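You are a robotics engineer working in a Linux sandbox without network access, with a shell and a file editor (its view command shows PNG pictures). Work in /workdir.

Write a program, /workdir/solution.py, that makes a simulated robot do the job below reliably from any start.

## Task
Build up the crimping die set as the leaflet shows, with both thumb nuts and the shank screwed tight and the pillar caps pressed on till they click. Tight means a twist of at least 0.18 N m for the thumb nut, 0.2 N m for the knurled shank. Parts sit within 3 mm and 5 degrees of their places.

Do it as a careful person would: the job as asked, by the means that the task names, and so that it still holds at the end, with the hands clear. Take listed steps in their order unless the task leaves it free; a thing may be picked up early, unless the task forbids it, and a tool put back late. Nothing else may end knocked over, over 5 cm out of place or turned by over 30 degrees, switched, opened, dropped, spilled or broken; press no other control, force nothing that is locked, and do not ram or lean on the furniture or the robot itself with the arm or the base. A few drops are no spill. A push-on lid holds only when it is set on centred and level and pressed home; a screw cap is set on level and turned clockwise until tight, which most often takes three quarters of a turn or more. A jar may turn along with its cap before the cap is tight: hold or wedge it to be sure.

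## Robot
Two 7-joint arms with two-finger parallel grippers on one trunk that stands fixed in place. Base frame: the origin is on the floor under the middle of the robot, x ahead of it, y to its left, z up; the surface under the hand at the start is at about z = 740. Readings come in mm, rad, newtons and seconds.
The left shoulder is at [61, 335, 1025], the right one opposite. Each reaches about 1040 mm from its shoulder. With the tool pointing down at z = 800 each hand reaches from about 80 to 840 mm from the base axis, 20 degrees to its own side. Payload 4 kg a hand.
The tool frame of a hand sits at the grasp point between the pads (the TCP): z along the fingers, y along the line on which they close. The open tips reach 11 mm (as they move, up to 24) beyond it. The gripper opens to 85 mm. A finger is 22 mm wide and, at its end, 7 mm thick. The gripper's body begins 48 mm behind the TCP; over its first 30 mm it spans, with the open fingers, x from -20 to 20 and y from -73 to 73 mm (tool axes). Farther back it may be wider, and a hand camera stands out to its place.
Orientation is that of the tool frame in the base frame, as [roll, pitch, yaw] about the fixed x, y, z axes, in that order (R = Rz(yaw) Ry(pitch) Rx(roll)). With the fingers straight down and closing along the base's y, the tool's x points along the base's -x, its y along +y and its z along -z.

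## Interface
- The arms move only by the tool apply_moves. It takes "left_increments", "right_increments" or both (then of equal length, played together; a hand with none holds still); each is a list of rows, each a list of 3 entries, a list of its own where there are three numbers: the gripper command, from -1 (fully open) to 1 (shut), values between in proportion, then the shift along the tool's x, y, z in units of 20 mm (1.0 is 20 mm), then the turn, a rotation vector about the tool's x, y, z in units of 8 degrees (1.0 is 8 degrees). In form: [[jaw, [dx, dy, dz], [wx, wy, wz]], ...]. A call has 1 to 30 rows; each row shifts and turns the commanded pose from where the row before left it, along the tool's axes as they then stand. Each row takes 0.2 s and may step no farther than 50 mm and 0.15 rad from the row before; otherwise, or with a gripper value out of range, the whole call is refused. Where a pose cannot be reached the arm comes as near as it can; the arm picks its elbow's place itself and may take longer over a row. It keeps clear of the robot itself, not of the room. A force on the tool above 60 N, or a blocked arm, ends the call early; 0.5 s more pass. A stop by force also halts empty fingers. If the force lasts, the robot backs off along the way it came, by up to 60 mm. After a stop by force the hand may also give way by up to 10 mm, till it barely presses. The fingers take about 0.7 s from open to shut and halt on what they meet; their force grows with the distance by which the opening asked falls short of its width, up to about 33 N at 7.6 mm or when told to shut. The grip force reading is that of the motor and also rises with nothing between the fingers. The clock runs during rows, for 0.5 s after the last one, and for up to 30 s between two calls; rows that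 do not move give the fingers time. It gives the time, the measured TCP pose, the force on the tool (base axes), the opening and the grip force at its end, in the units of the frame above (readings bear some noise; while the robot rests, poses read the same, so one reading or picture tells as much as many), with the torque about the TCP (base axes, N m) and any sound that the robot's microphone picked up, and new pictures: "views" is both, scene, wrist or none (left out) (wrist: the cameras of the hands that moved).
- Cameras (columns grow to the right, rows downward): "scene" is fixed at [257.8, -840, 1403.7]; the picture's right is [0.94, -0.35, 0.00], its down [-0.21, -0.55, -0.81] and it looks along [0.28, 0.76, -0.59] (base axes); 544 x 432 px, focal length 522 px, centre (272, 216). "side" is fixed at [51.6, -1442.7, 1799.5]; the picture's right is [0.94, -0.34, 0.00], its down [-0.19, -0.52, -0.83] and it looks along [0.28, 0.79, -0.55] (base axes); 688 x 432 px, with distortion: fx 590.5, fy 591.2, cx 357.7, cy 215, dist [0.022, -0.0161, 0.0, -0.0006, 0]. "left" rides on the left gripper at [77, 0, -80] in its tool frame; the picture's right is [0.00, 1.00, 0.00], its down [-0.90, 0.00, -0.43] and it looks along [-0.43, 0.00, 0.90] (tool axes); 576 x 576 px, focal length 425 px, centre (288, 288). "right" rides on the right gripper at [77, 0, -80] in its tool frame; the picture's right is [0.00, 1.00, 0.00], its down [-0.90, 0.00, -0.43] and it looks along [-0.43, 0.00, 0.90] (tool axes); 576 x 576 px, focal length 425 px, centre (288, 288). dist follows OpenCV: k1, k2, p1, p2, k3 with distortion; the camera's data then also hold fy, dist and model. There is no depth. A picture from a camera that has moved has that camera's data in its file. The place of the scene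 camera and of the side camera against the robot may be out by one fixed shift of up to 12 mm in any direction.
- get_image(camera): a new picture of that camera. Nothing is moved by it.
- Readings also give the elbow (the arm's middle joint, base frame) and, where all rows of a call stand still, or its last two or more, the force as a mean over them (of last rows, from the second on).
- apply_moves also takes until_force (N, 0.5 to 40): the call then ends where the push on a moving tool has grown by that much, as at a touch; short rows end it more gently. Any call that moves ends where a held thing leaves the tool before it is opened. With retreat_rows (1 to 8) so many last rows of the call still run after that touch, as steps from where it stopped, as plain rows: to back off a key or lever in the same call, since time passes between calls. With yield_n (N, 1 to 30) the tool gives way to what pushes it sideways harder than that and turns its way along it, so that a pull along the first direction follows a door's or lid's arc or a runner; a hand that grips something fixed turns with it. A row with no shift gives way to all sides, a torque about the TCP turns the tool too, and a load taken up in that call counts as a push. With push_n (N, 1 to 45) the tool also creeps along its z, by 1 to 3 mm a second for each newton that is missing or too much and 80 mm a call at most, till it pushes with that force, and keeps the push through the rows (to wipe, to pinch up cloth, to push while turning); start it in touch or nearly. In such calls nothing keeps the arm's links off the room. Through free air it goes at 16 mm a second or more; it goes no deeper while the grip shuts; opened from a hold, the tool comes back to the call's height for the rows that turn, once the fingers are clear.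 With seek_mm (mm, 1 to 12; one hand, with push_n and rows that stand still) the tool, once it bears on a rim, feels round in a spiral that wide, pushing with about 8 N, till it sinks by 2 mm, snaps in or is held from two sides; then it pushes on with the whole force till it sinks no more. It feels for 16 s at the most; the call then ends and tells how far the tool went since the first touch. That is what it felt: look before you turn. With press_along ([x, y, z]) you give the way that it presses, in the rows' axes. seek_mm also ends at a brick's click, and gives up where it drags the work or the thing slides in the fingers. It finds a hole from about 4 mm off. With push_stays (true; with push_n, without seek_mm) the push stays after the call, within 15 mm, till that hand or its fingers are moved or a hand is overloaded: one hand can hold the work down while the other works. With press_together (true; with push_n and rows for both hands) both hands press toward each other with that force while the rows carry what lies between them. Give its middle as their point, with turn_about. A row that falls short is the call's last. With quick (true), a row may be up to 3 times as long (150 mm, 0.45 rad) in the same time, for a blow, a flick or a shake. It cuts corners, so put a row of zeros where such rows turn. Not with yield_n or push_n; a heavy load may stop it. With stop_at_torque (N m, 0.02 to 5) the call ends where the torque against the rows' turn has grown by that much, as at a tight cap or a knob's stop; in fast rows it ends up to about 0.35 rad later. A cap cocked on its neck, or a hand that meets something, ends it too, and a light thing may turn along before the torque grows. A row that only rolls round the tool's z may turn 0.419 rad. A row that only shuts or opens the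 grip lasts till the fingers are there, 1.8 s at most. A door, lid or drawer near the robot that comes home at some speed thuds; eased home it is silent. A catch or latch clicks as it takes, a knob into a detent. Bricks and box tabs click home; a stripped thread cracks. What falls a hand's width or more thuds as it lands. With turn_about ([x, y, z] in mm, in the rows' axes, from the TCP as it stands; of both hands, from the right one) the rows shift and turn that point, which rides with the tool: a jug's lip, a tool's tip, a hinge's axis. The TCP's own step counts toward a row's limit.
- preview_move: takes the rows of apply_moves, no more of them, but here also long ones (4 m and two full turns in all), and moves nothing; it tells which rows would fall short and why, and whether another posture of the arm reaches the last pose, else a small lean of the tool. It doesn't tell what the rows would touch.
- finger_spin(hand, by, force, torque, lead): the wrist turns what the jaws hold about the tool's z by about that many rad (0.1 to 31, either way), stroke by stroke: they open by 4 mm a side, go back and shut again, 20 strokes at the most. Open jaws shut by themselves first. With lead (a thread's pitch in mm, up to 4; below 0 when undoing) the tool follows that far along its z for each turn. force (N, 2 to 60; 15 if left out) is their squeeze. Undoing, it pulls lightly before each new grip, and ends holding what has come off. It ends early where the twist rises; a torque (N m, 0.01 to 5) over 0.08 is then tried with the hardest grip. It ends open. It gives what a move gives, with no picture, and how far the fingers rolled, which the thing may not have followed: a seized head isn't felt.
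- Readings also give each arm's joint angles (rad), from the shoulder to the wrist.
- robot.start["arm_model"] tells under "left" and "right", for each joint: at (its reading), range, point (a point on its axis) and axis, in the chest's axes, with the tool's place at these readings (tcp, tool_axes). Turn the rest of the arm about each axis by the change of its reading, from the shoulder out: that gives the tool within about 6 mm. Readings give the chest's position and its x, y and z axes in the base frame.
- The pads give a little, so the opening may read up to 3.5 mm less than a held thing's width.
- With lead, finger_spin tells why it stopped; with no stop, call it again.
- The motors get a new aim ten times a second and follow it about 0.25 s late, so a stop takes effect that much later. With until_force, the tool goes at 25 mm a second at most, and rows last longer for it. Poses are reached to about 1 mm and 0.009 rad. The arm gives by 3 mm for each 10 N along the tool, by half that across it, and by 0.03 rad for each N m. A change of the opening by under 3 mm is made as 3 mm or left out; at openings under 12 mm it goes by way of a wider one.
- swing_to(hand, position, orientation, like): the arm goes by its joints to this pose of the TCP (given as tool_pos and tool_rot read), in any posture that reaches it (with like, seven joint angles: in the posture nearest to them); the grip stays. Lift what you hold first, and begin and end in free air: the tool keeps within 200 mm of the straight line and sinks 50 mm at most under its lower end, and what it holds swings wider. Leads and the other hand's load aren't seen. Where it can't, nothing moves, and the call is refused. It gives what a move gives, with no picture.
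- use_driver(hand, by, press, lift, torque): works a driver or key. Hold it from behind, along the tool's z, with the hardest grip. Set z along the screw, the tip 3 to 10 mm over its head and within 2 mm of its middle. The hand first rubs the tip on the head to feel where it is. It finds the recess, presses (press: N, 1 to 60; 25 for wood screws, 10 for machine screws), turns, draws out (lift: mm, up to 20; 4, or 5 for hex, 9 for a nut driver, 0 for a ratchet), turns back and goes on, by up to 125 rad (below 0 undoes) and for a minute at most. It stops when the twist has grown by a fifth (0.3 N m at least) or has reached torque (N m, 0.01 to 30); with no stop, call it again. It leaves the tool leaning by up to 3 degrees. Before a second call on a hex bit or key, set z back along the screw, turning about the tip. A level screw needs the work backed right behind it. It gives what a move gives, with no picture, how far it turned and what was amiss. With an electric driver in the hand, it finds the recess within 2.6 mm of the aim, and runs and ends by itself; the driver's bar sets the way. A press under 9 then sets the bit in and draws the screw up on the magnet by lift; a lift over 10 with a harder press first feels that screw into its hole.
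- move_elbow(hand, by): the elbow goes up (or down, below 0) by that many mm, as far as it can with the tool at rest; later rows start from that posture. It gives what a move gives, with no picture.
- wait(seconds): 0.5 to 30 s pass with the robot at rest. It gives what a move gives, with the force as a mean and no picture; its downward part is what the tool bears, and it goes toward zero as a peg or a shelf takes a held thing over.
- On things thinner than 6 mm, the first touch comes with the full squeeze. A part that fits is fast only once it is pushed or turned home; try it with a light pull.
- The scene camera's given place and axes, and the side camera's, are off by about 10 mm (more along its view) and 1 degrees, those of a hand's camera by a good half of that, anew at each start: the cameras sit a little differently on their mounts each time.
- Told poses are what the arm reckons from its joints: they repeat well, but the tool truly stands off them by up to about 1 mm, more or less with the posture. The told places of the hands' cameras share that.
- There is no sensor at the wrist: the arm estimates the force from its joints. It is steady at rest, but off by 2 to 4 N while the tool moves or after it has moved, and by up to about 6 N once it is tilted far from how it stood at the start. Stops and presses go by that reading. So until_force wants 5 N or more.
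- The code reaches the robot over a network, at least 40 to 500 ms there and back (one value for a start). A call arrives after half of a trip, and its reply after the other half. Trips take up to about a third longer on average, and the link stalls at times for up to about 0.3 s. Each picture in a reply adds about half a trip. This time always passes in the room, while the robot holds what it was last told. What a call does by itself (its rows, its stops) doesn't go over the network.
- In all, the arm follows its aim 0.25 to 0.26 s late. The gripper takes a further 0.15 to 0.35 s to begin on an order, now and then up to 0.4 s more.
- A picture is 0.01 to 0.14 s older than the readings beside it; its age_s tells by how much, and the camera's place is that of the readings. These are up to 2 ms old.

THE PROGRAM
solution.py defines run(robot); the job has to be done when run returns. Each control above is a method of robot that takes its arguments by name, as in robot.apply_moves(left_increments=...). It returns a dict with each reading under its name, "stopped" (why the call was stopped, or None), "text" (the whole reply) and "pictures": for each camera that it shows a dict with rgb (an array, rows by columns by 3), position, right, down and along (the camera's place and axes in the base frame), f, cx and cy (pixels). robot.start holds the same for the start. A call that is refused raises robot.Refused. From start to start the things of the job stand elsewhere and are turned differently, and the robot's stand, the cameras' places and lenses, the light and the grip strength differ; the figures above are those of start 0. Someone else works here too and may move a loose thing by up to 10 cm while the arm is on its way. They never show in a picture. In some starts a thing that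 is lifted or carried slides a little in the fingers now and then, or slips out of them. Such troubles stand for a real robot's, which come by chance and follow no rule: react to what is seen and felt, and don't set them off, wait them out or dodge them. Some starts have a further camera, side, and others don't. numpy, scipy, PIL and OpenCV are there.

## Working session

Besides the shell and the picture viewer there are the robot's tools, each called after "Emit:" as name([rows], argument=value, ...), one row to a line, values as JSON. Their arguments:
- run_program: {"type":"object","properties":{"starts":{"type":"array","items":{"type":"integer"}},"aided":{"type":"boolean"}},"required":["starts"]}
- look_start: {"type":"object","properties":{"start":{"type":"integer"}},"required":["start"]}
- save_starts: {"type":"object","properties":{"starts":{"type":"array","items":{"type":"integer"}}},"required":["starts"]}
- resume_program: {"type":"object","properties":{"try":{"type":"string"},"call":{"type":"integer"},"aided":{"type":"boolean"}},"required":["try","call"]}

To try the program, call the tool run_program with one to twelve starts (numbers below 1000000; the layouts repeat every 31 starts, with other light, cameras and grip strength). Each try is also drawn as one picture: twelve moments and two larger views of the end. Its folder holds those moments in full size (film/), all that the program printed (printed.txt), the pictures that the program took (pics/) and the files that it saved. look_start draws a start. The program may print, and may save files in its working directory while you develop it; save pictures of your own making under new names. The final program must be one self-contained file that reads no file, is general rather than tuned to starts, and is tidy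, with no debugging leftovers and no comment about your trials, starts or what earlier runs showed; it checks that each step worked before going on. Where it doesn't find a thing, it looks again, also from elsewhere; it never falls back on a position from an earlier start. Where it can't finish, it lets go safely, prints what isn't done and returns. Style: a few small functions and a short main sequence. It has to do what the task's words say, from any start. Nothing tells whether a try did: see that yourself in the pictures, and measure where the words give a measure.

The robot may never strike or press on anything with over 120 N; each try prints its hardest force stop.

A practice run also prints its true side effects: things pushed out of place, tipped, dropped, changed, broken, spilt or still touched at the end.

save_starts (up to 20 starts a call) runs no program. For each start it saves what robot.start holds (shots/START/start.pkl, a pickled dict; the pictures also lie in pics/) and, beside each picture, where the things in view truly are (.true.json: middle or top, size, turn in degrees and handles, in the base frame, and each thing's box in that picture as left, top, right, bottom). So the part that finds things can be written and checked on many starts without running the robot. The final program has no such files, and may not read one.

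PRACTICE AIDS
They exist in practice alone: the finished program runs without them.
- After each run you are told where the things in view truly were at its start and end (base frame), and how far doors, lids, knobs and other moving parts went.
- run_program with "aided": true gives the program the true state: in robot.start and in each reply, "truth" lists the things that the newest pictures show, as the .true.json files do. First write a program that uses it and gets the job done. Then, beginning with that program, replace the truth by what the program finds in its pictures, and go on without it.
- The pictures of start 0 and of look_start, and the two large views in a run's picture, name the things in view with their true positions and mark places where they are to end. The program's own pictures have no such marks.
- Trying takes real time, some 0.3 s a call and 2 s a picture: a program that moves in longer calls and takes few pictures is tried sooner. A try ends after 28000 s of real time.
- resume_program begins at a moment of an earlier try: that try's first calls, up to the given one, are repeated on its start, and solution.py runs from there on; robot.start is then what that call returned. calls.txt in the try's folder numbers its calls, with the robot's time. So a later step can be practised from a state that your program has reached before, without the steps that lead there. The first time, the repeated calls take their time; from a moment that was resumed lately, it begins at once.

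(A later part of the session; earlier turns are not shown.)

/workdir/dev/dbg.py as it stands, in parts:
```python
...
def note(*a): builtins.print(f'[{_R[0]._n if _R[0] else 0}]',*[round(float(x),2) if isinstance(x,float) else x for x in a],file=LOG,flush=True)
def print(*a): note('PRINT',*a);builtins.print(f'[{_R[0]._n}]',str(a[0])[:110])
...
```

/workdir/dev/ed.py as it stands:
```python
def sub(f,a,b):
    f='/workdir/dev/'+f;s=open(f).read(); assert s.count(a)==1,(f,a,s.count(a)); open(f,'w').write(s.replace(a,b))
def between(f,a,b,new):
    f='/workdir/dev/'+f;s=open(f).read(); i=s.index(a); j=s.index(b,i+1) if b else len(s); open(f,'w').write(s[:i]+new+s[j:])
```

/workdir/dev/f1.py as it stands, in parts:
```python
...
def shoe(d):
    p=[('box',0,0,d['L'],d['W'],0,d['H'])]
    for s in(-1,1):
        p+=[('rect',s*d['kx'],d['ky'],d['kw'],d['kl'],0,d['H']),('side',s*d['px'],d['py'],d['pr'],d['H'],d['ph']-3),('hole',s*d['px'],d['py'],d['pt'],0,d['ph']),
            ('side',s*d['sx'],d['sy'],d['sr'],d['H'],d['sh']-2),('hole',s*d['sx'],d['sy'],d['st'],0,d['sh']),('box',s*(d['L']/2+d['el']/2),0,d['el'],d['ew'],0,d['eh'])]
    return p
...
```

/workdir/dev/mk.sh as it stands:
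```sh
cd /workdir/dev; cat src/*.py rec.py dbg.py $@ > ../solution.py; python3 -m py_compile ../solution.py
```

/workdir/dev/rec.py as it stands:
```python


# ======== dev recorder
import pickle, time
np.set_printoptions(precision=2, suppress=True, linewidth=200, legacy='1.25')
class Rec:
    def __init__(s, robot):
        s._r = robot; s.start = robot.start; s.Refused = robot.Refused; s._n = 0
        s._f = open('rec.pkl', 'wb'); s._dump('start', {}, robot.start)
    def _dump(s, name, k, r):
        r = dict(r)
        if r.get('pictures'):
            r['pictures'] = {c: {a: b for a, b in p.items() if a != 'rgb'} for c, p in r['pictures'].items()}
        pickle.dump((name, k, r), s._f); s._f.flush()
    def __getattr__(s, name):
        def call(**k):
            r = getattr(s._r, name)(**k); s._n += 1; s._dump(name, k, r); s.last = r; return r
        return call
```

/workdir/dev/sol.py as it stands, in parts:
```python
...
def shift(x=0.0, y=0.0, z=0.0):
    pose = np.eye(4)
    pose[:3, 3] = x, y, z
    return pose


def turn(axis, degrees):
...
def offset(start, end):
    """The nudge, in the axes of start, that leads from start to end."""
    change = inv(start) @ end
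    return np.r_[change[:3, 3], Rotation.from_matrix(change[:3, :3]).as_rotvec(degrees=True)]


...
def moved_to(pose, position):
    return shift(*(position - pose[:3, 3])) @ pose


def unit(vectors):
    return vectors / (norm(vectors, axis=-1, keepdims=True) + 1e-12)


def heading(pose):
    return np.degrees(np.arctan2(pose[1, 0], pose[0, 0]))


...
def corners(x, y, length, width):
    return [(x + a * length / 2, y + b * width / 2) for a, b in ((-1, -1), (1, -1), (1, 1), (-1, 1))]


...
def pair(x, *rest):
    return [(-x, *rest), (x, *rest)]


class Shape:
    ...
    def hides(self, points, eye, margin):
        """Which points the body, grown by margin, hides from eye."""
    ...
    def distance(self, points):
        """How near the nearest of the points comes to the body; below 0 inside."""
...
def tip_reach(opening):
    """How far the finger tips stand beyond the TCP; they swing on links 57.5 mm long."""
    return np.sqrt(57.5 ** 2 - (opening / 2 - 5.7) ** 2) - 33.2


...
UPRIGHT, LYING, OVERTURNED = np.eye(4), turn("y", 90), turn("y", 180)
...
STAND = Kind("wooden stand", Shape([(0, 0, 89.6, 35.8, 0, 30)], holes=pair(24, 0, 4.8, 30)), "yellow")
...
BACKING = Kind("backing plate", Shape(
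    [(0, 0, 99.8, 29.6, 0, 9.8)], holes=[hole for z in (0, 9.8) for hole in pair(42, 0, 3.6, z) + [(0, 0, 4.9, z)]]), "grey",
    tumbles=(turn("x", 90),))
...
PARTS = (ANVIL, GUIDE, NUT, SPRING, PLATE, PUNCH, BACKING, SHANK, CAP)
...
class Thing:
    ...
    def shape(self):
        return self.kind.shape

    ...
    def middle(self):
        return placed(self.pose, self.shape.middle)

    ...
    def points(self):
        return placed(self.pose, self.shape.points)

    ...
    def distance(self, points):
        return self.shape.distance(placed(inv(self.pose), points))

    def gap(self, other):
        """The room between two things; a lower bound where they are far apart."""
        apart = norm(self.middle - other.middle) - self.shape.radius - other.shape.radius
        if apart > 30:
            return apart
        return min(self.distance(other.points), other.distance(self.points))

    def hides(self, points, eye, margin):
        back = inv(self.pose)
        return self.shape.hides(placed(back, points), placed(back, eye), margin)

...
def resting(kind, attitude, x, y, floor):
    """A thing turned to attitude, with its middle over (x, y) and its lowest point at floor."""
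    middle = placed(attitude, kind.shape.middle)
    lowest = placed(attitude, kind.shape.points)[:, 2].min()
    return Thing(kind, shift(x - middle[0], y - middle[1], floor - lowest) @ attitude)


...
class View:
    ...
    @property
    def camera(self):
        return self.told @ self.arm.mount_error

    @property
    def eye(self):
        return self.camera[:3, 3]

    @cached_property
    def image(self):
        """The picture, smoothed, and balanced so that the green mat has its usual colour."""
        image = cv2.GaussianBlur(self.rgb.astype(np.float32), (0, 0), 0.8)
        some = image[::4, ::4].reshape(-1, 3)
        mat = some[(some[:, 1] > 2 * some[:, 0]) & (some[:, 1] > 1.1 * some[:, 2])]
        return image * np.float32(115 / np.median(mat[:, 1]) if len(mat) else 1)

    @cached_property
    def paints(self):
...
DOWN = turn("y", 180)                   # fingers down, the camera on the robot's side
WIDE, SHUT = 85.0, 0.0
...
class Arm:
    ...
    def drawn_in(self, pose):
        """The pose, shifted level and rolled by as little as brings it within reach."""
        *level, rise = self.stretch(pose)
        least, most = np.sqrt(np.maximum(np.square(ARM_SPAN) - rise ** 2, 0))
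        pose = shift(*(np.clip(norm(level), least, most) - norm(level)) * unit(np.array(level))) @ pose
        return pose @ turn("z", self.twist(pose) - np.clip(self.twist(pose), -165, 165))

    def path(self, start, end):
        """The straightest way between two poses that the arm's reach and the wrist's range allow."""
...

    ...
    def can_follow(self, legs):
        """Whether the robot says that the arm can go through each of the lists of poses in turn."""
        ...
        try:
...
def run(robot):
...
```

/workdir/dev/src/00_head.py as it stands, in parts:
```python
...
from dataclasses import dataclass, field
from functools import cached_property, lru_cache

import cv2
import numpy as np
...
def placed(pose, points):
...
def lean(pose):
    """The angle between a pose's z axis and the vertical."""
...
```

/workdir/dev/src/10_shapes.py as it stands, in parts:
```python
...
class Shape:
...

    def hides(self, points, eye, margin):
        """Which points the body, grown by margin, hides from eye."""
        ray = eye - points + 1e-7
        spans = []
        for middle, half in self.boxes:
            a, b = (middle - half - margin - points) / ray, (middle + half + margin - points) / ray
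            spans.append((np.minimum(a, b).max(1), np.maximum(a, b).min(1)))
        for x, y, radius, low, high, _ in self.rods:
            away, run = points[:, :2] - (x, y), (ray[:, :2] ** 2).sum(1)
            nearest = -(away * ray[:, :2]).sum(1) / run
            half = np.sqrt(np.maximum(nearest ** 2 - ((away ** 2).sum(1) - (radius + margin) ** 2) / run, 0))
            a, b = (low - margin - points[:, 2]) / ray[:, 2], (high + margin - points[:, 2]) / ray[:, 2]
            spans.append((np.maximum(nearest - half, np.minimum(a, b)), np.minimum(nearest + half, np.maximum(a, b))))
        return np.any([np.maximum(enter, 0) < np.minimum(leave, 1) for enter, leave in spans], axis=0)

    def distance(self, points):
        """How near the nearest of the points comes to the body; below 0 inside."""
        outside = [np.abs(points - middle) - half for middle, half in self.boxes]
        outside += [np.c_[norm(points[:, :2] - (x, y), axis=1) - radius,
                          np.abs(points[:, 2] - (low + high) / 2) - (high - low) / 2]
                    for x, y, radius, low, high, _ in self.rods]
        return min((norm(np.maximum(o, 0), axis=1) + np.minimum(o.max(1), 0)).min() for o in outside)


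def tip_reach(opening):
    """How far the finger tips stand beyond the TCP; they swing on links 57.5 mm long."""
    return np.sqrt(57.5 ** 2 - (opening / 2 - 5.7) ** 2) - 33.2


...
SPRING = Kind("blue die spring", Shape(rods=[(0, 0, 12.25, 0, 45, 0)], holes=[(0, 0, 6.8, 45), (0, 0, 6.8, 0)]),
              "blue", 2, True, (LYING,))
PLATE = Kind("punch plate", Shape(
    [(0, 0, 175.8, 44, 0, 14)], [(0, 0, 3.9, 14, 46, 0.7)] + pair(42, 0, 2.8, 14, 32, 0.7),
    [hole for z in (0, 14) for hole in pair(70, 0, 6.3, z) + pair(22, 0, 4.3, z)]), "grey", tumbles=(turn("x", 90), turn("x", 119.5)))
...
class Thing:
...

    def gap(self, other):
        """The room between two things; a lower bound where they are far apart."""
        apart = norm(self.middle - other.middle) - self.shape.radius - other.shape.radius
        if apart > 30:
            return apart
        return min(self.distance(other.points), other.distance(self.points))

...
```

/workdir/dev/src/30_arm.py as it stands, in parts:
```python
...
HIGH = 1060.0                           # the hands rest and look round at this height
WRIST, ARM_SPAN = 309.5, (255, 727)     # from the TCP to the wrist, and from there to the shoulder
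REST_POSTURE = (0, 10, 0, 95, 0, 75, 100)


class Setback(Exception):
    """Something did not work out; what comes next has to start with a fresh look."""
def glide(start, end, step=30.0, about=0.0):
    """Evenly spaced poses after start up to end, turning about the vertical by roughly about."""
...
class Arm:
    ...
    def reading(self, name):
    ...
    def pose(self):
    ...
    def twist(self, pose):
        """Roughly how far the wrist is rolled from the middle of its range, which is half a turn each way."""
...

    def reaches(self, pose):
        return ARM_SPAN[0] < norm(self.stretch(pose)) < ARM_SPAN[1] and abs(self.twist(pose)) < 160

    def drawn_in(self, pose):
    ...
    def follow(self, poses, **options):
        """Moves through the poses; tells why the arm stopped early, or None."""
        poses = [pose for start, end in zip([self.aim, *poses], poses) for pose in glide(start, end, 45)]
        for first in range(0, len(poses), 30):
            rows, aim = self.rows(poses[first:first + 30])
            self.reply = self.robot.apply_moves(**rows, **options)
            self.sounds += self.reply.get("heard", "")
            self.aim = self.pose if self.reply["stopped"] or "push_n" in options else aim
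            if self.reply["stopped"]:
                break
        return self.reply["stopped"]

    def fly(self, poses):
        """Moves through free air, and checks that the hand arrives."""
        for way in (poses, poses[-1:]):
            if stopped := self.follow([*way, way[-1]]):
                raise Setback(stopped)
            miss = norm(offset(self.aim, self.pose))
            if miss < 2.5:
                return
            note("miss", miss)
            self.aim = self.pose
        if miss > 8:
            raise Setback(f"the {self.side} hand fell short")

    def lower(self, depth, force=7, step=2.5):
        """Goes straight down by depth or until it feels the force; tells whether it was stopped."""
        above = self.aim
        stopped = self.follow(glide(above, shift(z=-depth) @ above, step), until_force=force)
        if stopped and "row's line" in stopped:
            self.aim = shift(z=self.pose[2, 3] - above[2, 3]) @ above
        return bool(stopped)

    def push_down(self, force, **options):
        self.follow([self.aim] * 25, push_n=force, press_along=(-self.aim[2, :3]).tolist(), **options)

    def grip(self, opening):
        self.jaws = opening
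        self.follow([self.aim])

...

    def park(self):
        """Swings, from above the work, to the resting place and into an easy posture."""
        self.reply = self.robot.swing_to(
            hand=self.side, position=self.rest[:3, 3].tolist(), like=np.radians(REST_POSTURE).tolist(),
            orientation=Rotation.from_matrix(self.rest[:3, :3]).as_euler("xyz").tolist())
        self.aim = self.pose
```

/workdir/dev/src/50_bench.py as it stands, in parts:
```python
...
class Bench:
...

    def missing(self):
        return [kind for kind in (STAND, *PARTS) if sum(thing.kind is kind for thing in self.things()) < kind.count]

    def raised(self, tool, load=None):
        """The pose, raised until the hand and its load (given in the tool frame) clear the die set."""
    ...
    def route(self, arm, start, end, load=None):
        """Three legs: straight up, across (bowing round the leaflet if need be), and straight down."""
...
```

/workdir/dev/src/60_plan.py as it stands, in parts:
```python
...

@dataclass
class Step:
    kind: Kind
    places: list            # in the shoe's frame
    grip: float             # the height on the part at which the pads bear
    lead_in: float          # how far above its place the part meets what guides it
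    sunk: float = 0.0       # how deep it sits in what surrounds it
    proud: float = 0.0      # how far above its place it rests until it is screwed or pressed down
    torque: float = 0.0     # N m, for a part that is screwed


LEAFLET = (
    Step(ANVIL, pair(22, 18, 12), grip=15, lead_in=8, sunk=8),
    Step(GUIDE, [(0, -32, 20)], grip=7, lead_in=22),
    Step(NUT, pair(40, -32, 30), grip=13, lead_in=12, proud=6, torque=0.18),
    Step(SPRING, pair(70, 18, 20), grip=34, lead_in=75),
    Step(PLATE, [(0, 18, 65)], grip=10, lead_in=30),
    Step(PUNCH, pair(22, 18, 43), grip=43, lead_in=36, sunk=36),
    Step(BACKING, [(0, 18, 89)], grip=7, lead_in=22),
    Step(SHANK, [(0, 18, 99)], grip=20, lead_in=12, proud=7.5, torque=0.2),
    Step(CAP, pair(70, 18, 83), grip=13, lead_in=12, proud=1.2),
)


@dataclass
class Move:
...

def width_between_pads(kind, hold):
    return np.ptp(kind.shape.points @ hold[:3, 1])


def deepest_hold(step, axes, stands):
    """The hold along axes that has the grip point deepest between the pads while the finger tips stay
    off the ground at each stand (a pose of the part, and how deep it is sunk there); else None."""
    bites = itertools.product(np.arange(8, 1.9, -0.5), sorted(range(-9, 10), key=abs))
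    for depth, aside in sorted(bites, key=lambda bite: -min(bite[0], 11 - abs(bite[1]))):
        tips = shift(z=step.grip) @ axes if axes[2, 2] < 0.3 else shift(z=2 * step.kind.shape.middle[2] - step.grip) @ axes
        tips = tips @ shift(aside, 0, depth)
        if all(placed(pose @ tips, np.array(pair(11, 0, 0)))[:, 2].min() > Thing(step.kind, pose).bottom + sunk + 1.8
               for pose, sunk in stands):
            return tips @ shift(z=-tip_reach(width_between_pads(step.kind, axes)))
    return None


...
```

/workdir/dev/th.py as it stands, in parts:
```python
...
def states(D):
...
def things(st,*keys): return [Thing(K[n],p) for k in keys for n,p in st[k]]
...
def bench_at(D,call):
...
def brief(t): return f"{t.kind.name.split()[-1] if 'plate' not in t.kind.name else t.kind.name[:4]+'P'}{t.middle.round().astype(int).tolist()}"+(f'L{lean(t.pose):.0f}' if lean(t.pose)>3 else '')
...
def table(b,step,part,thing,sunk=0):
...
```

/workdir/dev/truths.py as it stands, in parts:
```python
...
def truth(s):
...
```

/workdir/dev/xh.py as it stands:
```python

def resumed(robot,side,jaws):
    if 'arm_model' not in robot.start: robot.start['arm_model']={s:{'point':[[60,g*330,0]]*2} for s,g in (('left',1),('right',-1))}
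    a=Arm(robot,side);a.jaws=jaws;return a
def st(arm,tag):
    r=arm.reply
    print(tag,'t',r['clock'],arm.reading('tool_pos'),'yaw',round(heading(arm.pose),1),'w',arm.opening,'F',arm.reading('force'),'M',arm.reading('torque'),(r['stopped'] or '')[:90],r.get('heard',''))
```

```bash
cd /workdir/dev; cp -r src src_v1; python3 - <<'E'
from ed import *
A='src/30_arm.py'
sub(A,'''WRIST, ARM_SPAN = 309.5, (255, 727)     # from the TCP to the wrist, and from there to the shoulder
REST_POSTURE = (0, 10, 0, 95, 0, 75, 100)
''','''UPPER_ARM, FOREARM, WRIST = 421, 314, 309.5     # shoulder to elbow to wrist to TCP
ARM_SPAN = 255, 727                     # how near to the shoulder and how far from it the wrist may be
''')
sub(A,'''    def reaches(self, pose):
        return ARM_SPAN[0] < norm(self.stretch(pose)) < ARM_SPAN[1] and abs(self.twist(pose)) < 160
''','''    def bend(self, pose):
        """Roughly how far the hand is bent down from the forearm; at 0 the wrist would flip over."""
        stretch = self.stretch(pose)
        span, outward = norm(stretch), unit(stretch * (1, 1, 0))
        corner = np.arccos(np.clip((FOREARM ** 2 + span ** 2 - UPPER_ARM ** 2) / (2 * FOREARM * span), -1, 1))
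        return np.degrees(np.arctan2(-pose[2, 2], pose[:3, 2] @ outward) + np.arcsin(stretch[2] / span) - corner)

    def reaches(self, pose):
        return ARM_SPAN[0] < norm(self.stretch(pose)) < ARM_SPAN[1] and abs(self.twist(pose)) < 160 and self.bend(pose) > 3

    def strain(self, pose):
        return (abs(self.twist(pose)) / 150 + max(0, norm(self.stretch(pose)) - 670) / 30
                + max(0, 20 - self.bend(pose)) / 4)
''')
between(A,'    def fly(','    def grip(','''    def fly(self, poses):
        """Moves through free air, checks that the hand arrives, and mends a small miss."""
        for way in (poses, poses[-1:]):
            stopped = self.follow([*way, way[-1]])
            miss, skew = map(norm, np.split(offset(self.aim, self.pose), 2))
            if stopped or (miss > 4 and norm(self.reading("force")) > 9):
                raise Setback(f"the {self.side} hand met something")
            if miss < 1.2 and skew < 1.2:
                return
            note("miss", miss, skew)
            self.aim = self.pose if skew > 1.2 else moved_to(self.aim, self.pose[:3, 3])
        if miss + skew > 8:
            raise Setback(f"the {self.side} hand fell short")

    def lower(self, depth, force=7, step=2.5):
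        """Goes straight down by depth or until it feels the force; tells whether it was stopped."""
        above = self.aim
        stopped = self.follow(glide(above, shift(z=-depth) @ above, step), until_force=force)
        if stopped and "row's line" in stopped:
            self.aim = shift(z=self.pose[2, 3] - above[2, 3]) @ above
        return bool(stopped)

    def push_down(self, force, **options):
        self.follow([self.aim] * 25, push_n=force, press_along=(-self.aim[2, :3]).tolist(), **options)

''')
sub(A,'''            if self.reply["stopped"]:
                break
        return self.reply["stopped"]
''','''            if self.reply["stopped"]:
                break
        if "left the tool" in (self.reply["stopped"] or ""):
            raise Setback(f"a part slipped out of the {self.side} hand")
        return self.reply["stopped"]
''')
between(A,'    def park(',None,'''    def swing(self, pose, bend):
        """Swings to the pose with the elbow up and the wrist bent so far; tells whether it could."""
        try:
            self.reply = self.robot.swing_to(
                hand=self.side, position=pose[:3, 3].tolist(), like=np.radians([0, 10, 0, 95, 0, bend, 100]).tolist(),
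                orientation=Rotation.from_matrix(pose[:3, :3]).as_euler("xyz").tolist())
        except self.robot.Refused:
            return False
        self.aim = pose if norm(offset(pose, self.pose)) < 5 else self.pose
        return True

    def park(self):
        """Swings, from above the work, to the resting place; a wrist that has flipped is straightened first."""
        wrist = shift(*self.rest[:3, 3]) @ shift(z=WRIST)
        if not self.swing(self.rest, 75):
            self.swing(wrist @ turn("y", -70) @ inv(wrist) @ self.rest, 5)
            self.swing(self.rest, 75)


''')
E
cat > x4.py <<'E'
def _run(robot):
    a=resumed(robot,'left',37)
    print(str(a.reading('joint angles')))
    w=shift(*a.rest[:3, 3]) @ shift(z=WRIST)
    print(str((a.swing(a.rest,75),a.reading('joint angles'))))
    print(str((a.swing(w@turn('y',-70)@inv(w)@a.rest,5),a.reading('joint angles'),a.reading('tool_pos'))))
    print(str((a.swing(a.rest,75),a.reading('joint angles'))))
E
sh mk.sh xh.py x4.py
```

```text
(no output)
```

Emit:
resume_program(try="017_start11", call=720)

```text
start 11: the program ran to its end; ended at 1255 s after 3 calls; force stops 0; side effects: none; picture: runs/018_start11/film.png
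truly, at the start (base frame, mm): brass strip guide middle [532.0, 197.0, 745.0], turned 12.0 degrees; punch plate middle [695.0, -499.0, 763.0], turned -35.0 degrees; backing plate middle [371.0, -144.0, 745.0], turned -129.0 degrees; grooved anvil middle [689.0, 247.0, 751.0], turned -70.0 degrees; blue die spring middle [652.0, 120.0, 762.0], turned 152.0 degrees; curling punch middle [612.0, -352.0, 763.0], turned -16.0 degrees; grooved anvil middle [716.0, -44.0, 751.0], turned -79.0 degrees; blue die spring middle [621.0, 177.0, 762.0], turned -85.0 degrees; curling punch middle [597.0, -215.0, 763.0], turned -47.0 degrees; thumb nut middle [693.0, 61.0, 747.0], turned -77.0 degrees; red pillar cap middle [668.0, -212.0, 749.0], turned -164.0 degrees; thumb nut middle [545.0, 145.0, 747.0], turned 100.0 degrees; red pillar cap middle [662.0, -273.0, 749.0], turned 31.0 degrees; knurled shank middle [588.0, 302.0, 756.0], turned -163.0 degrees
truly, at the end (base frame, mm): brass strip guide middle [586.0, -50.0, 765.0], turned -90.0 degrees; punch plate middle [635.0, -50.0, 828.0], turned 90.0 degrees; backing plate middle [635.0, -49.0, 834.0], turned -90.0 degrees; grooved anvil middle [634.0, -28.0, 763.0], turned -90.0 degrees; blue die spring middle [635.0, -120.0, 782.0], turned 112.0 degrees; curling punch middle [635.0, -28.0, 806.0], turned 90.0 degrees; grooved anvil middle [636.0, -71.0, 763.0], turned -90.0 degrees; blue die spring middle [635.0, 20.0, 782.0], turned -98.0 degrees; curling punch middle [635.0, -72.0, 806.0], turned -136.0 degrees; thumb nut middle [585.0, -90.0, 777.0], turned -142.0 degrees; red pillar cap middle [668.0, -212.0, 749.0], turned -164.0 degrees; thumb nut middle [585.0, -10.0, 777.0], turned 87.0 degrees; red pillar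 cap middle [662.0, -273.0, 749.0], turned 31.0 degrees; knurled shank middle [417.0, -2.0, 756.0], turned 48.0 degrees
[0] [0.264, 0.148, 0.541, 1.669, 3.063, -1.347, -1.276]
[0] (False, [0.264, 0.148, 0.541, 1.669, 3.063, -1.347, -1.276])
[1] (True, [-0.677, 0.187, -0.581, 1.639, -0.436, 0.148, 2.136], [711.0, 399.2, 1263.8])
[2] (True, [-0.12, 0.143, 0.086, 1.658, -0.01, 1.34, 1.778])
```

```bash
cd /workdir/dev; python3 - <<'E'
from ed import *
P='src/60_plan.py'
between(P,'@dataclass\nclass Move','def width_between_pads','''@dataclass
class Move:
    """One carry of a loose part."""
    part: Thing
    arm: Arm
    hold: np.ndarray        # the tool in the part's frame
    start: Thing
    end: Thing
    fits: bool              # whether it ends on the die set; else on the table
    spare: float            # how much wider than the part the jaws open to take it
    cost: float

    @property
    def load(self):
        return Thing(self.part.kind, inv(self.hold))

    @property
    def width(self):
        return width_between_pads(self.part.kind, self.hold)

    def room_from(self, thing):
        return min(hand(end.pose @ self.hold, self.width + self.spare).gap(thing) for end in (self.start, self.end))


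''')
sub(P,'''proud=1.2),
)
''','''proud=1.2),
)
STEPS = {step.kind: step for step in LEAFLET}
HOVER = 45          # how far above a part the hand stops for a last look
''')
between(P,'def deepest_hold',None,'''def deepest_hold(kind, axes, stands):
    """The hold along axes that has the grip point deepest between the pads while the finger tips stay
    off the ground at each stand (a pose of the part, and how deep it is sunk there); else None."""
    grip = STEPS[kind].grip if axes[2, 2] < 0.3 else 2 * kind.shape.middle[2] - STEPS[kind].grip
    grounds = [(pose, Thing(kind, pose).bottom + sunk) for pose, sunk in stands]
    bites = itertools.product(np.arange(8, 1.9, -0.5), sorted(range(-9, 10), key=abs))
    for depth, aside in sorted(bites, key=lambda bite: -min(bite[0], 11 - abs(bite[1]))):
        tips = shift(z=grip) @ axes @ shift(aside, 0, depth)
        if all(placed(pose @ tips, np.array(pair(11, 0, 0)))[:, 2].min() > ground + 1.8 for pose, ground in grounds):
            return tips @ shift(z=-tip_reach(width_between_pads(kind, axes)))
    return None


def awkwardness(bench, arm, thing, hold, opening, others, rise):
    """How awkward it is to come straight down on a thing from rise above it; infinite where it cannot be done."""
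    tool = thing.pose @ hold
    if not arm.reaches(tool) or not arm.reaches(shift(z=rise) @ tool):
        return np.inf
    near = [other for other in others if other.distance(tool[None, :3, 3]) < 250]
    if hand(tool, opening).bottom < bench.floor + 1 or any(hand(tool, opening).gap(other) < 1 for other in near):
        return np.inf
    top = bench.raised(tool, Thing(thing.kind, inv(hold)))
    way_up = [shift(z=6) @ tool, *map(arm.drawn_in, glide(tool, top, 50))]
    room = min([12] + [hand(pose, opening).gap(other) for pose in way_up for other in near])
    eye = placed(tool, np.array([77, 0, -80]))
    hidden = sum(other.hides(thing.points[::4] + (0, 0, 10), eye, 3).mean() for other in near)
    return 20 / room + 5 * hidden + arm.strain(tool) if room > 1 else np.inf


def easiest(bench, arm, things, hold, opening, others, rise=HOVER):
    costs = [awkwardness(bench, arm, thing, hold, opening, others, rise) for thing in things]
    return min(costs), things[np.argmin(costs)]


def grips(part, ends):
    """Each way to turn the hand to a part: its least slant, the part, the hand's axes in the
    part's frame, and the poses of the part at start and end in which the hand comes from above."""
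    def suited(things, axes):
        rising = np.array([(thing.pose @ axes)[2, :3] for thing in things])
        good = (rising[:, 2] < -0.5) & (abs(rising[:, 1]) < min(0.6, abs(rising[:, 1]).min() + 0.1))
        return list(itertools.compress(things, good)), np.degrees(np.arccos(min(1, -rising[good, 2].min(initial=0))))

    twins = part.twins()
    for sideways, tilt in itertools.product((0,) if part.kind.round else (0, 90), range(-175, 181, 5)):
        axes = turn("z", sideways) @ DOWN @ turn("y", tilt)
        (starts, first), (stops, last) = suited(twins, axes), suited(ends, axes)
        if starts and stops and width_between_pads(part.kind, axes) < WIDE - 15:
            yield round(max(first, last)), part, axes, starts, stops


def moves_with(bench, grip, fits, obstacles):
    slant, part, axes, starts, stops = grip
    step, width = STEPS[part.kind], width_between_pads(part.kind, axes)
    others = [thing for thing in obstacles if thing is not part]
    for arm, sunk in itertools.product(bench.arms, (0,) if bench.stands(part) else (0, 4, 8)):
        hold = deepest_hold(part.kind, axes, [(starts[0].pose, sunk), (stops[0].pose, step.sunk * fits)])
        if hold is None:
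            continue
        for spare in (14, 7):
            taking, start = easiest(bench, arm, starts, hold, width + spare, others)
            if taking < np.inf:
                setting, end = easiest(bench, arm, stops, hold, width + 8, others, step.lead_in + 14 if fits else HOVER)
                if setting < np.inf:
                    yield Move(part, arm, hold, start, end, fits, spare, taking + setting + 28 / spare + slant / 4 + sunk)


def possible_moves(bench, parts, ends, fits, obstacles):
    """The moves that bring one of the parts to one of the ends, roughly the easiest first."""
    waiting, by_slant = [], itemgetter(0)
    ways = sorted((grip for part in parts for grip in grips(part, ends)), key=by_slant)
    for slant, alike in itertools.groupby(ways, key=by_slant):
        waiting += [move for grip in alike for move in moves_with(bench, grip, fits, obstacles)]
        waiting.sort(key=lambda move: move.cost)
        while waiting and waiting[0].cost < 14 + slant / 3:
            yield waiting.pop(0)
    yield from waiting


def first_feasible(bench, moves):
    """The first of the moves that the robot says it can make, or None."""
    for move in itertools.islice(moves, 30):
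        take, leave = move.start.pose @ move.hold, move.end.pose @ move.hold
        legs = bench.route(move.arm, move.arm.aim, take) + bench.route(move.arm, take, leave, move.load)
        if move.arm.can_follow(legs):
            return move
    return None


def free_spots(bench):
    """Spots on the table that both arms reach with ease, the roomiest first."""
    def room(spot):
        return min(130, *(thing.distance(np.array([[*spot, bench.floor]])) for thing in bench.things()))

    spots = itertools.product(range(380, 541, 40), range(-160, 161, 40))
    return sorted(spots, key=lambda spot: norm(np.subtract(spot, (480, 0))) / 10 - room(spot))


def moves_aside(bench, parts, obstacles):
    """The moves that leave one of the parts on a free spot of the table, and no less upright."""
    for part in parts:
        attitudes = [a for a in (UPRIGHT, *part.kind.tumbles) if -115 < lean(a) - lean(part.pose) < 10]
        for attitude, spot in itertools.product(attitudes, free_spots(bench)[:9:3]):
            ends = [resting(part.kind, turn("z", yaw) @ attitude @ turn("z", half), *spot, bench.floor)
                    for yaw in range(0, 360, 30) for half in ((0,) if attitude is UPRIGHT else (0, 180))]
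            if ends := [end for end in ends if all(end.gap(thing) > 10 for thing in bench.things(but=part))]:
                yield from itertools.islice(possible_moves(bench, [part], ends, False, obstacles), 5)


def hemmed_in(bench):
    """The loose parts that will be hard to get at once the die set has grown beside them."""
    for part in bench.loose_parts():
        if bench.stands(part) and part.gap(bench.shoe) < 130:
            earlier = [goal for goal in goals(bench) if PARTS.index(goal.kind) < PARTS.index(part.kind)]
            ends = [twin for goal in goals(bench) if goal.kind is part.kind for twin in goal.twins()[::2]]
            move = next(possible_moves(bench, [part], ends, True, [bench.shoe, *earlier, *bench.leaflet]), None)
            if len(earlier) > len(bench.built) and (not move or move.cost > 25):
                note("hemmed", part.kind.name, move and move.cost)
                yield part


def goals(bench):
    return [Thing(step.kind, bench.shoe.pose @ shift(*place)) for step in LEAFLET for place in step.places]


def next_move(bench, goal):
    """A move that fits a part, or else one that prepares for it: it sets that part upright or within
    easier reach, or takes another out of the way."""
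    if move := first_feasible(bench, moves_aside(bench, hemmed_in(bench), bench.things())):
        return move
    parts = sorted((part for part in bench.loose if part.kind is goal.kind), key=lambda part: lean(part.pose))
    strays = [part for part in parts if part.gap(bench.shoe) < 100 and not bench.stands(part)]
    ready = [part for part in parts if bench.stands(part) and not strays]
    fixed = [thing for thing in bench.things() if thing not in bench.loose_parts()]
    for fits, obstacles in itertools.product((True, False), (bench.things(), fixed)):
        move = first_feasible(bench, possible_moves(bench, ready, goal.twins(), True, obstacles) if fits
                              else moves_aside(bench, strays or parts, obstacles))
        if move and obstacles is fixed:
            in_the_way = [part for part in bench.loose_parts() if part is not move.part and move.room_from(part) < 4]
            move = first_feasible(bench, moves_aside(bench, in_the_way, bench.things()))
        if move:
            return move
    raise Setback(f"no {goal.kind.name} " + ("can be taken where it lies" if parts else "was found"))


''')
sub('src/00_head.py','from functools import cached_property, lru_cache\n','from functools import cached_property, lru_cache\nfrom operator import itemgetter\n')
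sub('src/50_bench.py','''    def missing(self):''','''    def loose_parts(self):
        return [thing for thing in self.loose if thing.kind in PARTS]

    def stands(self, thing):
        """Whether a thing stands on the table the right way up."""
        return lean(thing.pose) < 3 and thing.bottom < self.floor + 2

    def missing(self):''')
E
cat > tp.py <<'E'
from th import *
# dry-run the planner through whole builds
def dry(D):
    b=bench_at(D,150);b.built=[];b.loose=things(states(D)[0],'loose');out=[];T=time.process_time()
    try:
      for goal in goals(b):
        for _ in range(8):
            m=next_move(b,goal);b.loose.remove(m.part)
            if not m.fits or m.cost>18: out.append(f"{'FIT' if m.fits else 'STAGE'} {brief(m.part)} {m.arm.side[0]} t{180-lean(m.hold):.0f} c{m.cost:.0f}"+('' if m.fits else f'@{len(b.built)}'))
            if m.fits: break
            b.loose.append(m.end)
        else: raise Setback('loop')
        b.built.append(goal)
    except Setback as e: out.append('FAIL '+str(e))
    print(D[8:],round(time.process_time()-T),'s',' | '.join(out),flush=True)
if __name__=='__main__':
    from multiprocessing import Pool
    Pool(2).map(dry,sorted(glob.glob('../runs/'+sys.argv[1])),1)
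E
export OMP_NUM_THREADS=1; python3 tp.py '017*'
```

```text
017_start10 117 s STAGE punch[609, -112, 763] r t0 c6@2
017_start1 155 s 
017_start11 130 s 
017_start12 143 s 
017_start15 82 s 
017_start14 139 s 
017_start20 116 s 
017_start17 159 s STAGE punch[714, -130, 763] r t0 c6@2 | FAIL no backing plate can be taken where it lies
Still running in the background as job /tmp/bash_jobs.1000/90df3dccfb3b (pid 4077).
```

```bash
sleep 200; cat /tmp/bash_jobs.1000/90df3dccfb3b/stdout | tail -5; cd /workdir/dev; cat > /tmp/pf.py <<'E'
import sys;sys.path.insert(0,'/workdir/dev')
from th import *
import cProfile,pstats
b=bench_at('../runs/017_start1',100)
cProfile.run('next_move(b,goals(b)[0])','/tmp/p');pstats.Stats('/tmp/p').sort_stats('cumtime').print_stats(18)
b=bench_at('../runs/017_start17',200);p=[t for t in b.loose if t.kind is BACKING][0];print([(brief(t),round(heading(t.pose))) for t in b.loose if t.kind is STAND]);table(b,BACKING,p,p)
E
python3 /tmp/pf.py | cut -c1-170 | grep -v '^$'
```

```text
017_start14 139 s 
017_start20 116 s 
017_start17 159 s STAGE punch[714, -130, 763] r t0 c6@2 | FAIL no backing plate can be taken where it lies
017_start5 110 s 
017_start3 190 s STAGE anvil[830, 411, 751] l t15 c10@1
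Sun Jan  3 08:32:13 2027    /tmp/p
         8185850 function calls (8185694 primitive calls) in 21.293 seconds
   Ordered by: cumulative time
   List reduced from 177 to 18 due to restriction <18>
   ncalls  tottime  percall  cumtime  percall filename:lineno(function)
        1    0.000    0.000   21.312   21.312 {built-in method builtins.exec}
        1    0.000    0.000   21.311   21.311 <string>:1(<module>)
        1    0.000    0.000   21.311   21.311 /workdir/dev/sol.py:1035(next_move)
        2    0.000    0.000   21.310   10.655 /workdir/dev/sol.py:989(first_feasible)
       20    0.000    0.000   21.283    1.064 /workdir/dev/sol.py:977(possible_moves)
       56    0.001    0.000   21.194    0.378 /workdir/dev/sol.py:961(moves_with)
        1    0.000    0.000   21.127   21.127 /workdir/dev/sol.py:1008(moves_aside)
        1    0.001    0.001   21.127   21.127 /workdir/dev/sol.py:1019(hemmed_in)
        9    0.000    0.000   21.120    2.347 {built-in method builtins.next}
      124    0.004    0.000   21.119    0.170 /workdir/dev/sol.py:940(easiest)
     1584    0.063    0.000   21.110    0.013 /workdir/dev/sol.py:924(awkwardness)
    28500    0.108    0.000   18.291    0.001 /workdir/dev/sol.py:245(gap)
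    40560    0.100    0.000   18.108    0.000 /workdir/dev/sol.py:242(distance)
    40560    2.706    0.000   17.020    0.000 /workdir/dev/sol.py:150(distance)
    73710    0.099    0.000   12.671    0.000 {built-in method builtins.min}
   315938    1.659    0.000   12.572    0.000 /workdir/dev/sol.py:156(<genexpr>)
   936173   10.137    0.000   10.137    0.000 {method 'reduce' of 'numpy.ufunc' objects}
   284496    0.114    0.000    6.277    0.000 {method 'max' of 'numpy.ndarray' objects}
[('stand[722, -270, 755]', 90)]
right 85 reach 758/-74 | reach 737/-81 | reach 732/-86 | reach 730/-90 | reach 731/-93 | reach 736/-98 | reach 744/-102 | reach 755/-105
right -95 reach 755/75 | reach 736/82 | reach 731/87 | reach 730/90 | reach 732/94 | reach 737/99 | reach 747/103 | reach 758/106
left 85 reach 1170/-42 | reach 1098/-46 | reach 1061/-48 | reach 1028/-50 | reach 996/-52 | reach 962/-55 | reach 932/-57 | reach 908/-60
left -95 reach 908/120 | reach 962/125 | reach 996/128 | reach 1028/130 | reach 1061/132 | reach 1098/134 | reach 1136/136 | reach 1170/138
```

```bash
cd /workdir/dev; pkill -f tp.py; python3 - <<'E'
from ed import *
S='src/10_shapes.py'
between(S,'        outside = [np.abs(points - middle)','def tip_reach','''        points = np.ascontiguousarray(points.T)
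        outside = [np.abs(points - middle[:, None]) - half[:, None] for middle, half in self.boxes]
        outside += [np.array([np.hypot(points[0] - x, points[1] - y) - radius, np.maximum(low - points[2], points[2] - high)])
                    for x, y, radius, low, high, _ in self.rods]
        deepest = min(o.max(0).min() for o in outside)
        return deepest if deepest < 0 else min((np.maximum(o, 0) ** 2).sum(0).min() for o in outside) ** 0.5


''')
sub(S,'''    @property
    def middle''','''    @cached_property
    def middle''')
sub(S,'''    @property
    def points''','''    @cached_property
    def points''')
between(S,'    def gap(','    def hides(self, points, eye, margin):\n        back','''    def gap(self, other, enough=20):
        """The room between two things, or enough if there is more."""
        room = enough
        for one, two in ((self, other), (other, self)):
            near = ((two.points - one.middle) ** 2) @ np.ones(3) < (one.shape.radius + enough) ** 2
            if near.any():
                room = min(room, one.distance(two.points[near]))
        return room

''')
P='src/60_plan.py'
sub(P,'part.gap(bench.shoe) < 130','part.gap(bench.shoe, 130) < 130')
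sub(P,'part.gap(bench.shoe) < 100','part.gap(bench.shoe, 60) < 60')
sub(P,'''    if hand(tool, opening).bottom < bench.floor + 1 or any(hand(tool, opening).gap(other) < 1 for other in near):''','''    lowest = hand(tool, opening)
    if lowest.bottom < bench.floor + 1 or any(lowest.gap(other) < 1 for other in near):''')
sub(P,'''    way_up = [shift(z=6) @ tool, *map(arm.drawn_in, glide(tool, top, 50))]
    room = min([12] + [hand(pose, opening).gap(other) for pose in way_up for other in near])''','''    way_up = [hand(arm.drawn_in(pose), opening) for pose in (shift(z=6) @ tool, *glide(tool, top, 50)[:-1])]
    room = min([12] + [rising.gap(other) for rising in way_up for other in near])''')
between(P,'def hemmed_in','def goals','''def hemmed_in(bench, part):
    """Whether a part will be hard to get at once the die set has grown beside it."""
    earlier = [goal for goal in goals(bench) if PARTS.index(goal.kind) < PARTS.index(part.kind)]
    if len(earlier) <= len(bench.built) or not bench.stands(part) or part.gap(bench.shoe, 110) == 110:
        return False
    ends = [twin for goal in goals(bench) if goal.kind is part.kind for twin in goal.twins()[::3]]
    move = next(possible_moves(bench, [part], ends, True, [bench.shoe, *earlier, *bench.leaflet]), None)
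    return not move or move.cost > 22


''')
sub(P,'''    if move := first_feasible(bench, moves_aside(bench, hemmed_in(bench), bench.things())):
        return move
''','''    hemmed = (part for part in bench.loose_parts() if goal.kind in (SPRING, PLATE) and hemmed_in(bench, part))
    if move := first_feasible(bench, moves_aside(bench, hemmed, bench.things())):
        return move
''')
E
sed -i 's/goals(b)\[0\]/goals(b)[5]/; $d' /tmp/pf.py; python3 /tmp/pf.py | cut -c1-170 | grep -v '^$' | tail -20; python3 - <<'E'
import sys;sys.path.insert(0,'/workdir/dev')
from truths import truth
from th import *
for s in (1,3,8,10,17):
    print([(t['name'],t['centre'],t['yaw']) for t in truth(s) if t['name'] not in [k.name for k in PARTS]])
    st=states(f'../runs/017_start{s}')[0];print([(n,p[:3,3].round(),round(heading(p))) for n,p in st['shoe']+st['leaflet'][:1]+[x for x in st['loose'] if 'stand' in x[0]]])
print([sum(t['name'] in [k.name for k in PARTS] for t in truth(s)) for s in range(31)])
E
```

```text
   List reduced from 186 to 18 due to restriction <18>
   ncalls  tottime  percall  cumtime  percall filename:lineno(function)
        1    0.000    0.000    4.515    4.515 {built-in method builtins.exec}
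        1    0.000    0.000    4.515    4.515 <string>:1(<module>)
        1    0.000    0.000    4.515    4.515 /workdir/dev/sol.py:1037(next_move)
        2    0.000    0.000    4.515    2.257 /workdir/dev/sol.py:993(first_feasible)
       18    0.000    0.000    4.491    0.250 /workdir/dev/sol.py:981(possible_moves)
       42    0.001    0.000    4.418    0.105 /workdir/dev/sol.py:965(moves_with)
       86    0.005    0.000    4.400    0.051 /workdir/dev/sol.py:944(easiest)
     1604    0.035    0.000    4.393    0.003 /workdir/dev/sol.py:927(awkwardness)
        1    0.000    0.000    3.997    3.997 /workdir/dev/sol.py:1012(moves_aside)
        1    0.000    0.000    3.997    3.997 /workdir/dev/sol.py:1040(<genexpr>)
       14    0.001    0.000    3.997    0.285 /workdir/dev/sol.py:1023(hemmed_in)
        8    0.000    0.000    3.990    0.499 {built-in method builtins.next}
    21792    0.560    0.000    2.597    0.000 /workdir/dev/sol.py:246(gap)
    20877    0.039    0.000    2.266    0.000 /workdir/dev/sol.py:243(distance)
    20877    0.601    0.000    1.921    0.000 /workdir/dev/sol.py:150(distance)
    65283    0.063    0.000    1.296    0.000 {built-in method builtins.min}
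      812    0.002    0.000    1.030    0.001 {built-in method builtins.any}
     7406    0.004    0.000    1.028    0.000 /workdir/dev/sol.py:934(<genexpr>)
[]
[('die shoe', array([617.,  50., 740.]), -90), ('foot of the leaflet', array([831.,  13., 740.]), 2), ('wooden stand', array([ 722., -172.,  740.]), 90)]
[]
[('die shoe', array([617., 100., 740.]), -90), ('foot of the leaflet', array([813., 106., 740.]), 0), ('wooden stand', array([ 720., -118.,  740.]), 90)]
[]
[('die shoe', array([617.,  49., 740.]), -90), ('foot of the leaflet', array([816.,  73., 740.]), 4), ('wooden stand', array([ 721., -168.,  740.]), 90)]
[]
[('die shoe', array([ 667., -101.,  740.]), -90), ('foot of the leaflet', array([ 852., -212.,  740.]), 10), ('wooden stand', array([ 772., -321.,  740.]), -90)]
[]
[('die shoe', array([618., -50., 740.]), -90), ('foot of the leaflet', array([ 828., -128.,  740.]), -2), ('wooden stand', array([ 723., -270.,  740.]), 90)]
[14, 14, 14, 14, 14, 14, 14, 14, 14, 14, 14, 14, 14, 14, 14, 14, 14, 14, 14, 14, 14, 14, 14, 14, 14, 14, 14, 14, 14, 14, 14]
```

```bash
cd /workdir/dev; python3 - <<'E'
from ed import *
P='src/60_plan.py'
sub(P,'''    bites = itertools''','''    width = width_between_pads(kind, axes)
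    outline = np.array([(*corner, 0) for corner in corners(0, 0, 22, width + 22)])
    bites = itertools''')
sub(P,'placed(pose @ tips, np.array(pair(11, 0, 0)))','placed(pose @ tips, outline)')
sub(P,'tip_reach(width_between_pads(kind, axes))','tip_reach(width)')
sub(P,'def grips(part, ends):','def grips(part, ends, leans):')
sub(P,'''            yield round(max(first, last)), part, axes, starts, stops
''','''            yield from ((round(max(first, last)) + 6 * abs(side), part, axes @ turn("x", side), starts, stops) for side in leans)
''')
sub(P,'''grips(part, ends)), key''','''grips(part, ends, (0,) if fits else (0, -6, 6))), key''')
E
cat > tq.py <<'E'
from th import *
def one(D):
    rng=np.random.default_rng(int(D.split('start')[1]));b=bench_at(D,150);L0=things(states(D)[0],'loose');out=[];n=0
    for i,goal in enumerate(goals(b)):
        b.built=goals(b)[:i];L=list(L0)
        for g in b.built: L.remove([t for t in L if t.kind is g.kind][0])
        c=[t for t in L if t.kind is goal.kind];p=max(c,key=lambda t:t.middle[0])
        if p.middle[0]<620: n+=1;continue
        for _ in range(50):
            a=rng.uniform(0,6.283);q=Thing(p.kind,shift(*rng.uniform(50,100)*np.array([np.cos(a),np.sin(a)]))@p.pose)
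            b.loose=[t for t in L if t not in c]
            if all(q.gap(o)>8 for o in b.things()): break
        b.loose.append(q);n+=1;T=time.process_time()
        sol.hemmed_in=lambda *a:False
        try: m=next_move(b,goal)
        except Setback: out.append(f'{brief(q)} yaw {heading(q.pose):.0f} {time.process_time()-T:.0f}s')
    print(D[8:],b.shoe.pose[:2,3].round(),n,out,flush=True)
if __name__=='__main__':
    from multiprocessing import Pool
    Pool(2).map(one,sorted(glob.glob('../runs/01[67]*')),1)
E
export OMP_NUM_THREADS=1; timeout 250 python3 tp.py '017_start[8]'; timeout 100 python3 tp.py '017_start17';  timeout 400 python3 tq.py
```

```text
017_start8 12 s 
017_start17 9 s STAGE punch[714, -130, 763] r t0 c6@2 | STAGE backP[785, -396, 745] r t6 c16@10
016_start4 [617.  50.] 14 []
017_start1 [617.  50.] 14 []
017_start10 [ 667. -101.] 14 []
016_start18 [717.  49.] 14 ['backP[774, -126, 745] yaw 58 3s']
017_start11 [617. -50.] 14 []
017_start12 [617.  50.] 14 []
017_start15 [ 617. -100.] 14 []
017_start17 [618. -50.] 14 ['backP[811, -441, 745] yaw 85 2s']
017_start20 [617. -50.] 14 []
017_start3 [617. 100.] 14 []
017_start5 [617. -49.] 14 []
017_start6 [617.   0.] 14 []
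017_start14 [618. -51.] 14 ['cap[687, -24, 749] yaw 0 18s']
017_start8 [617.  49.] 14 []
```

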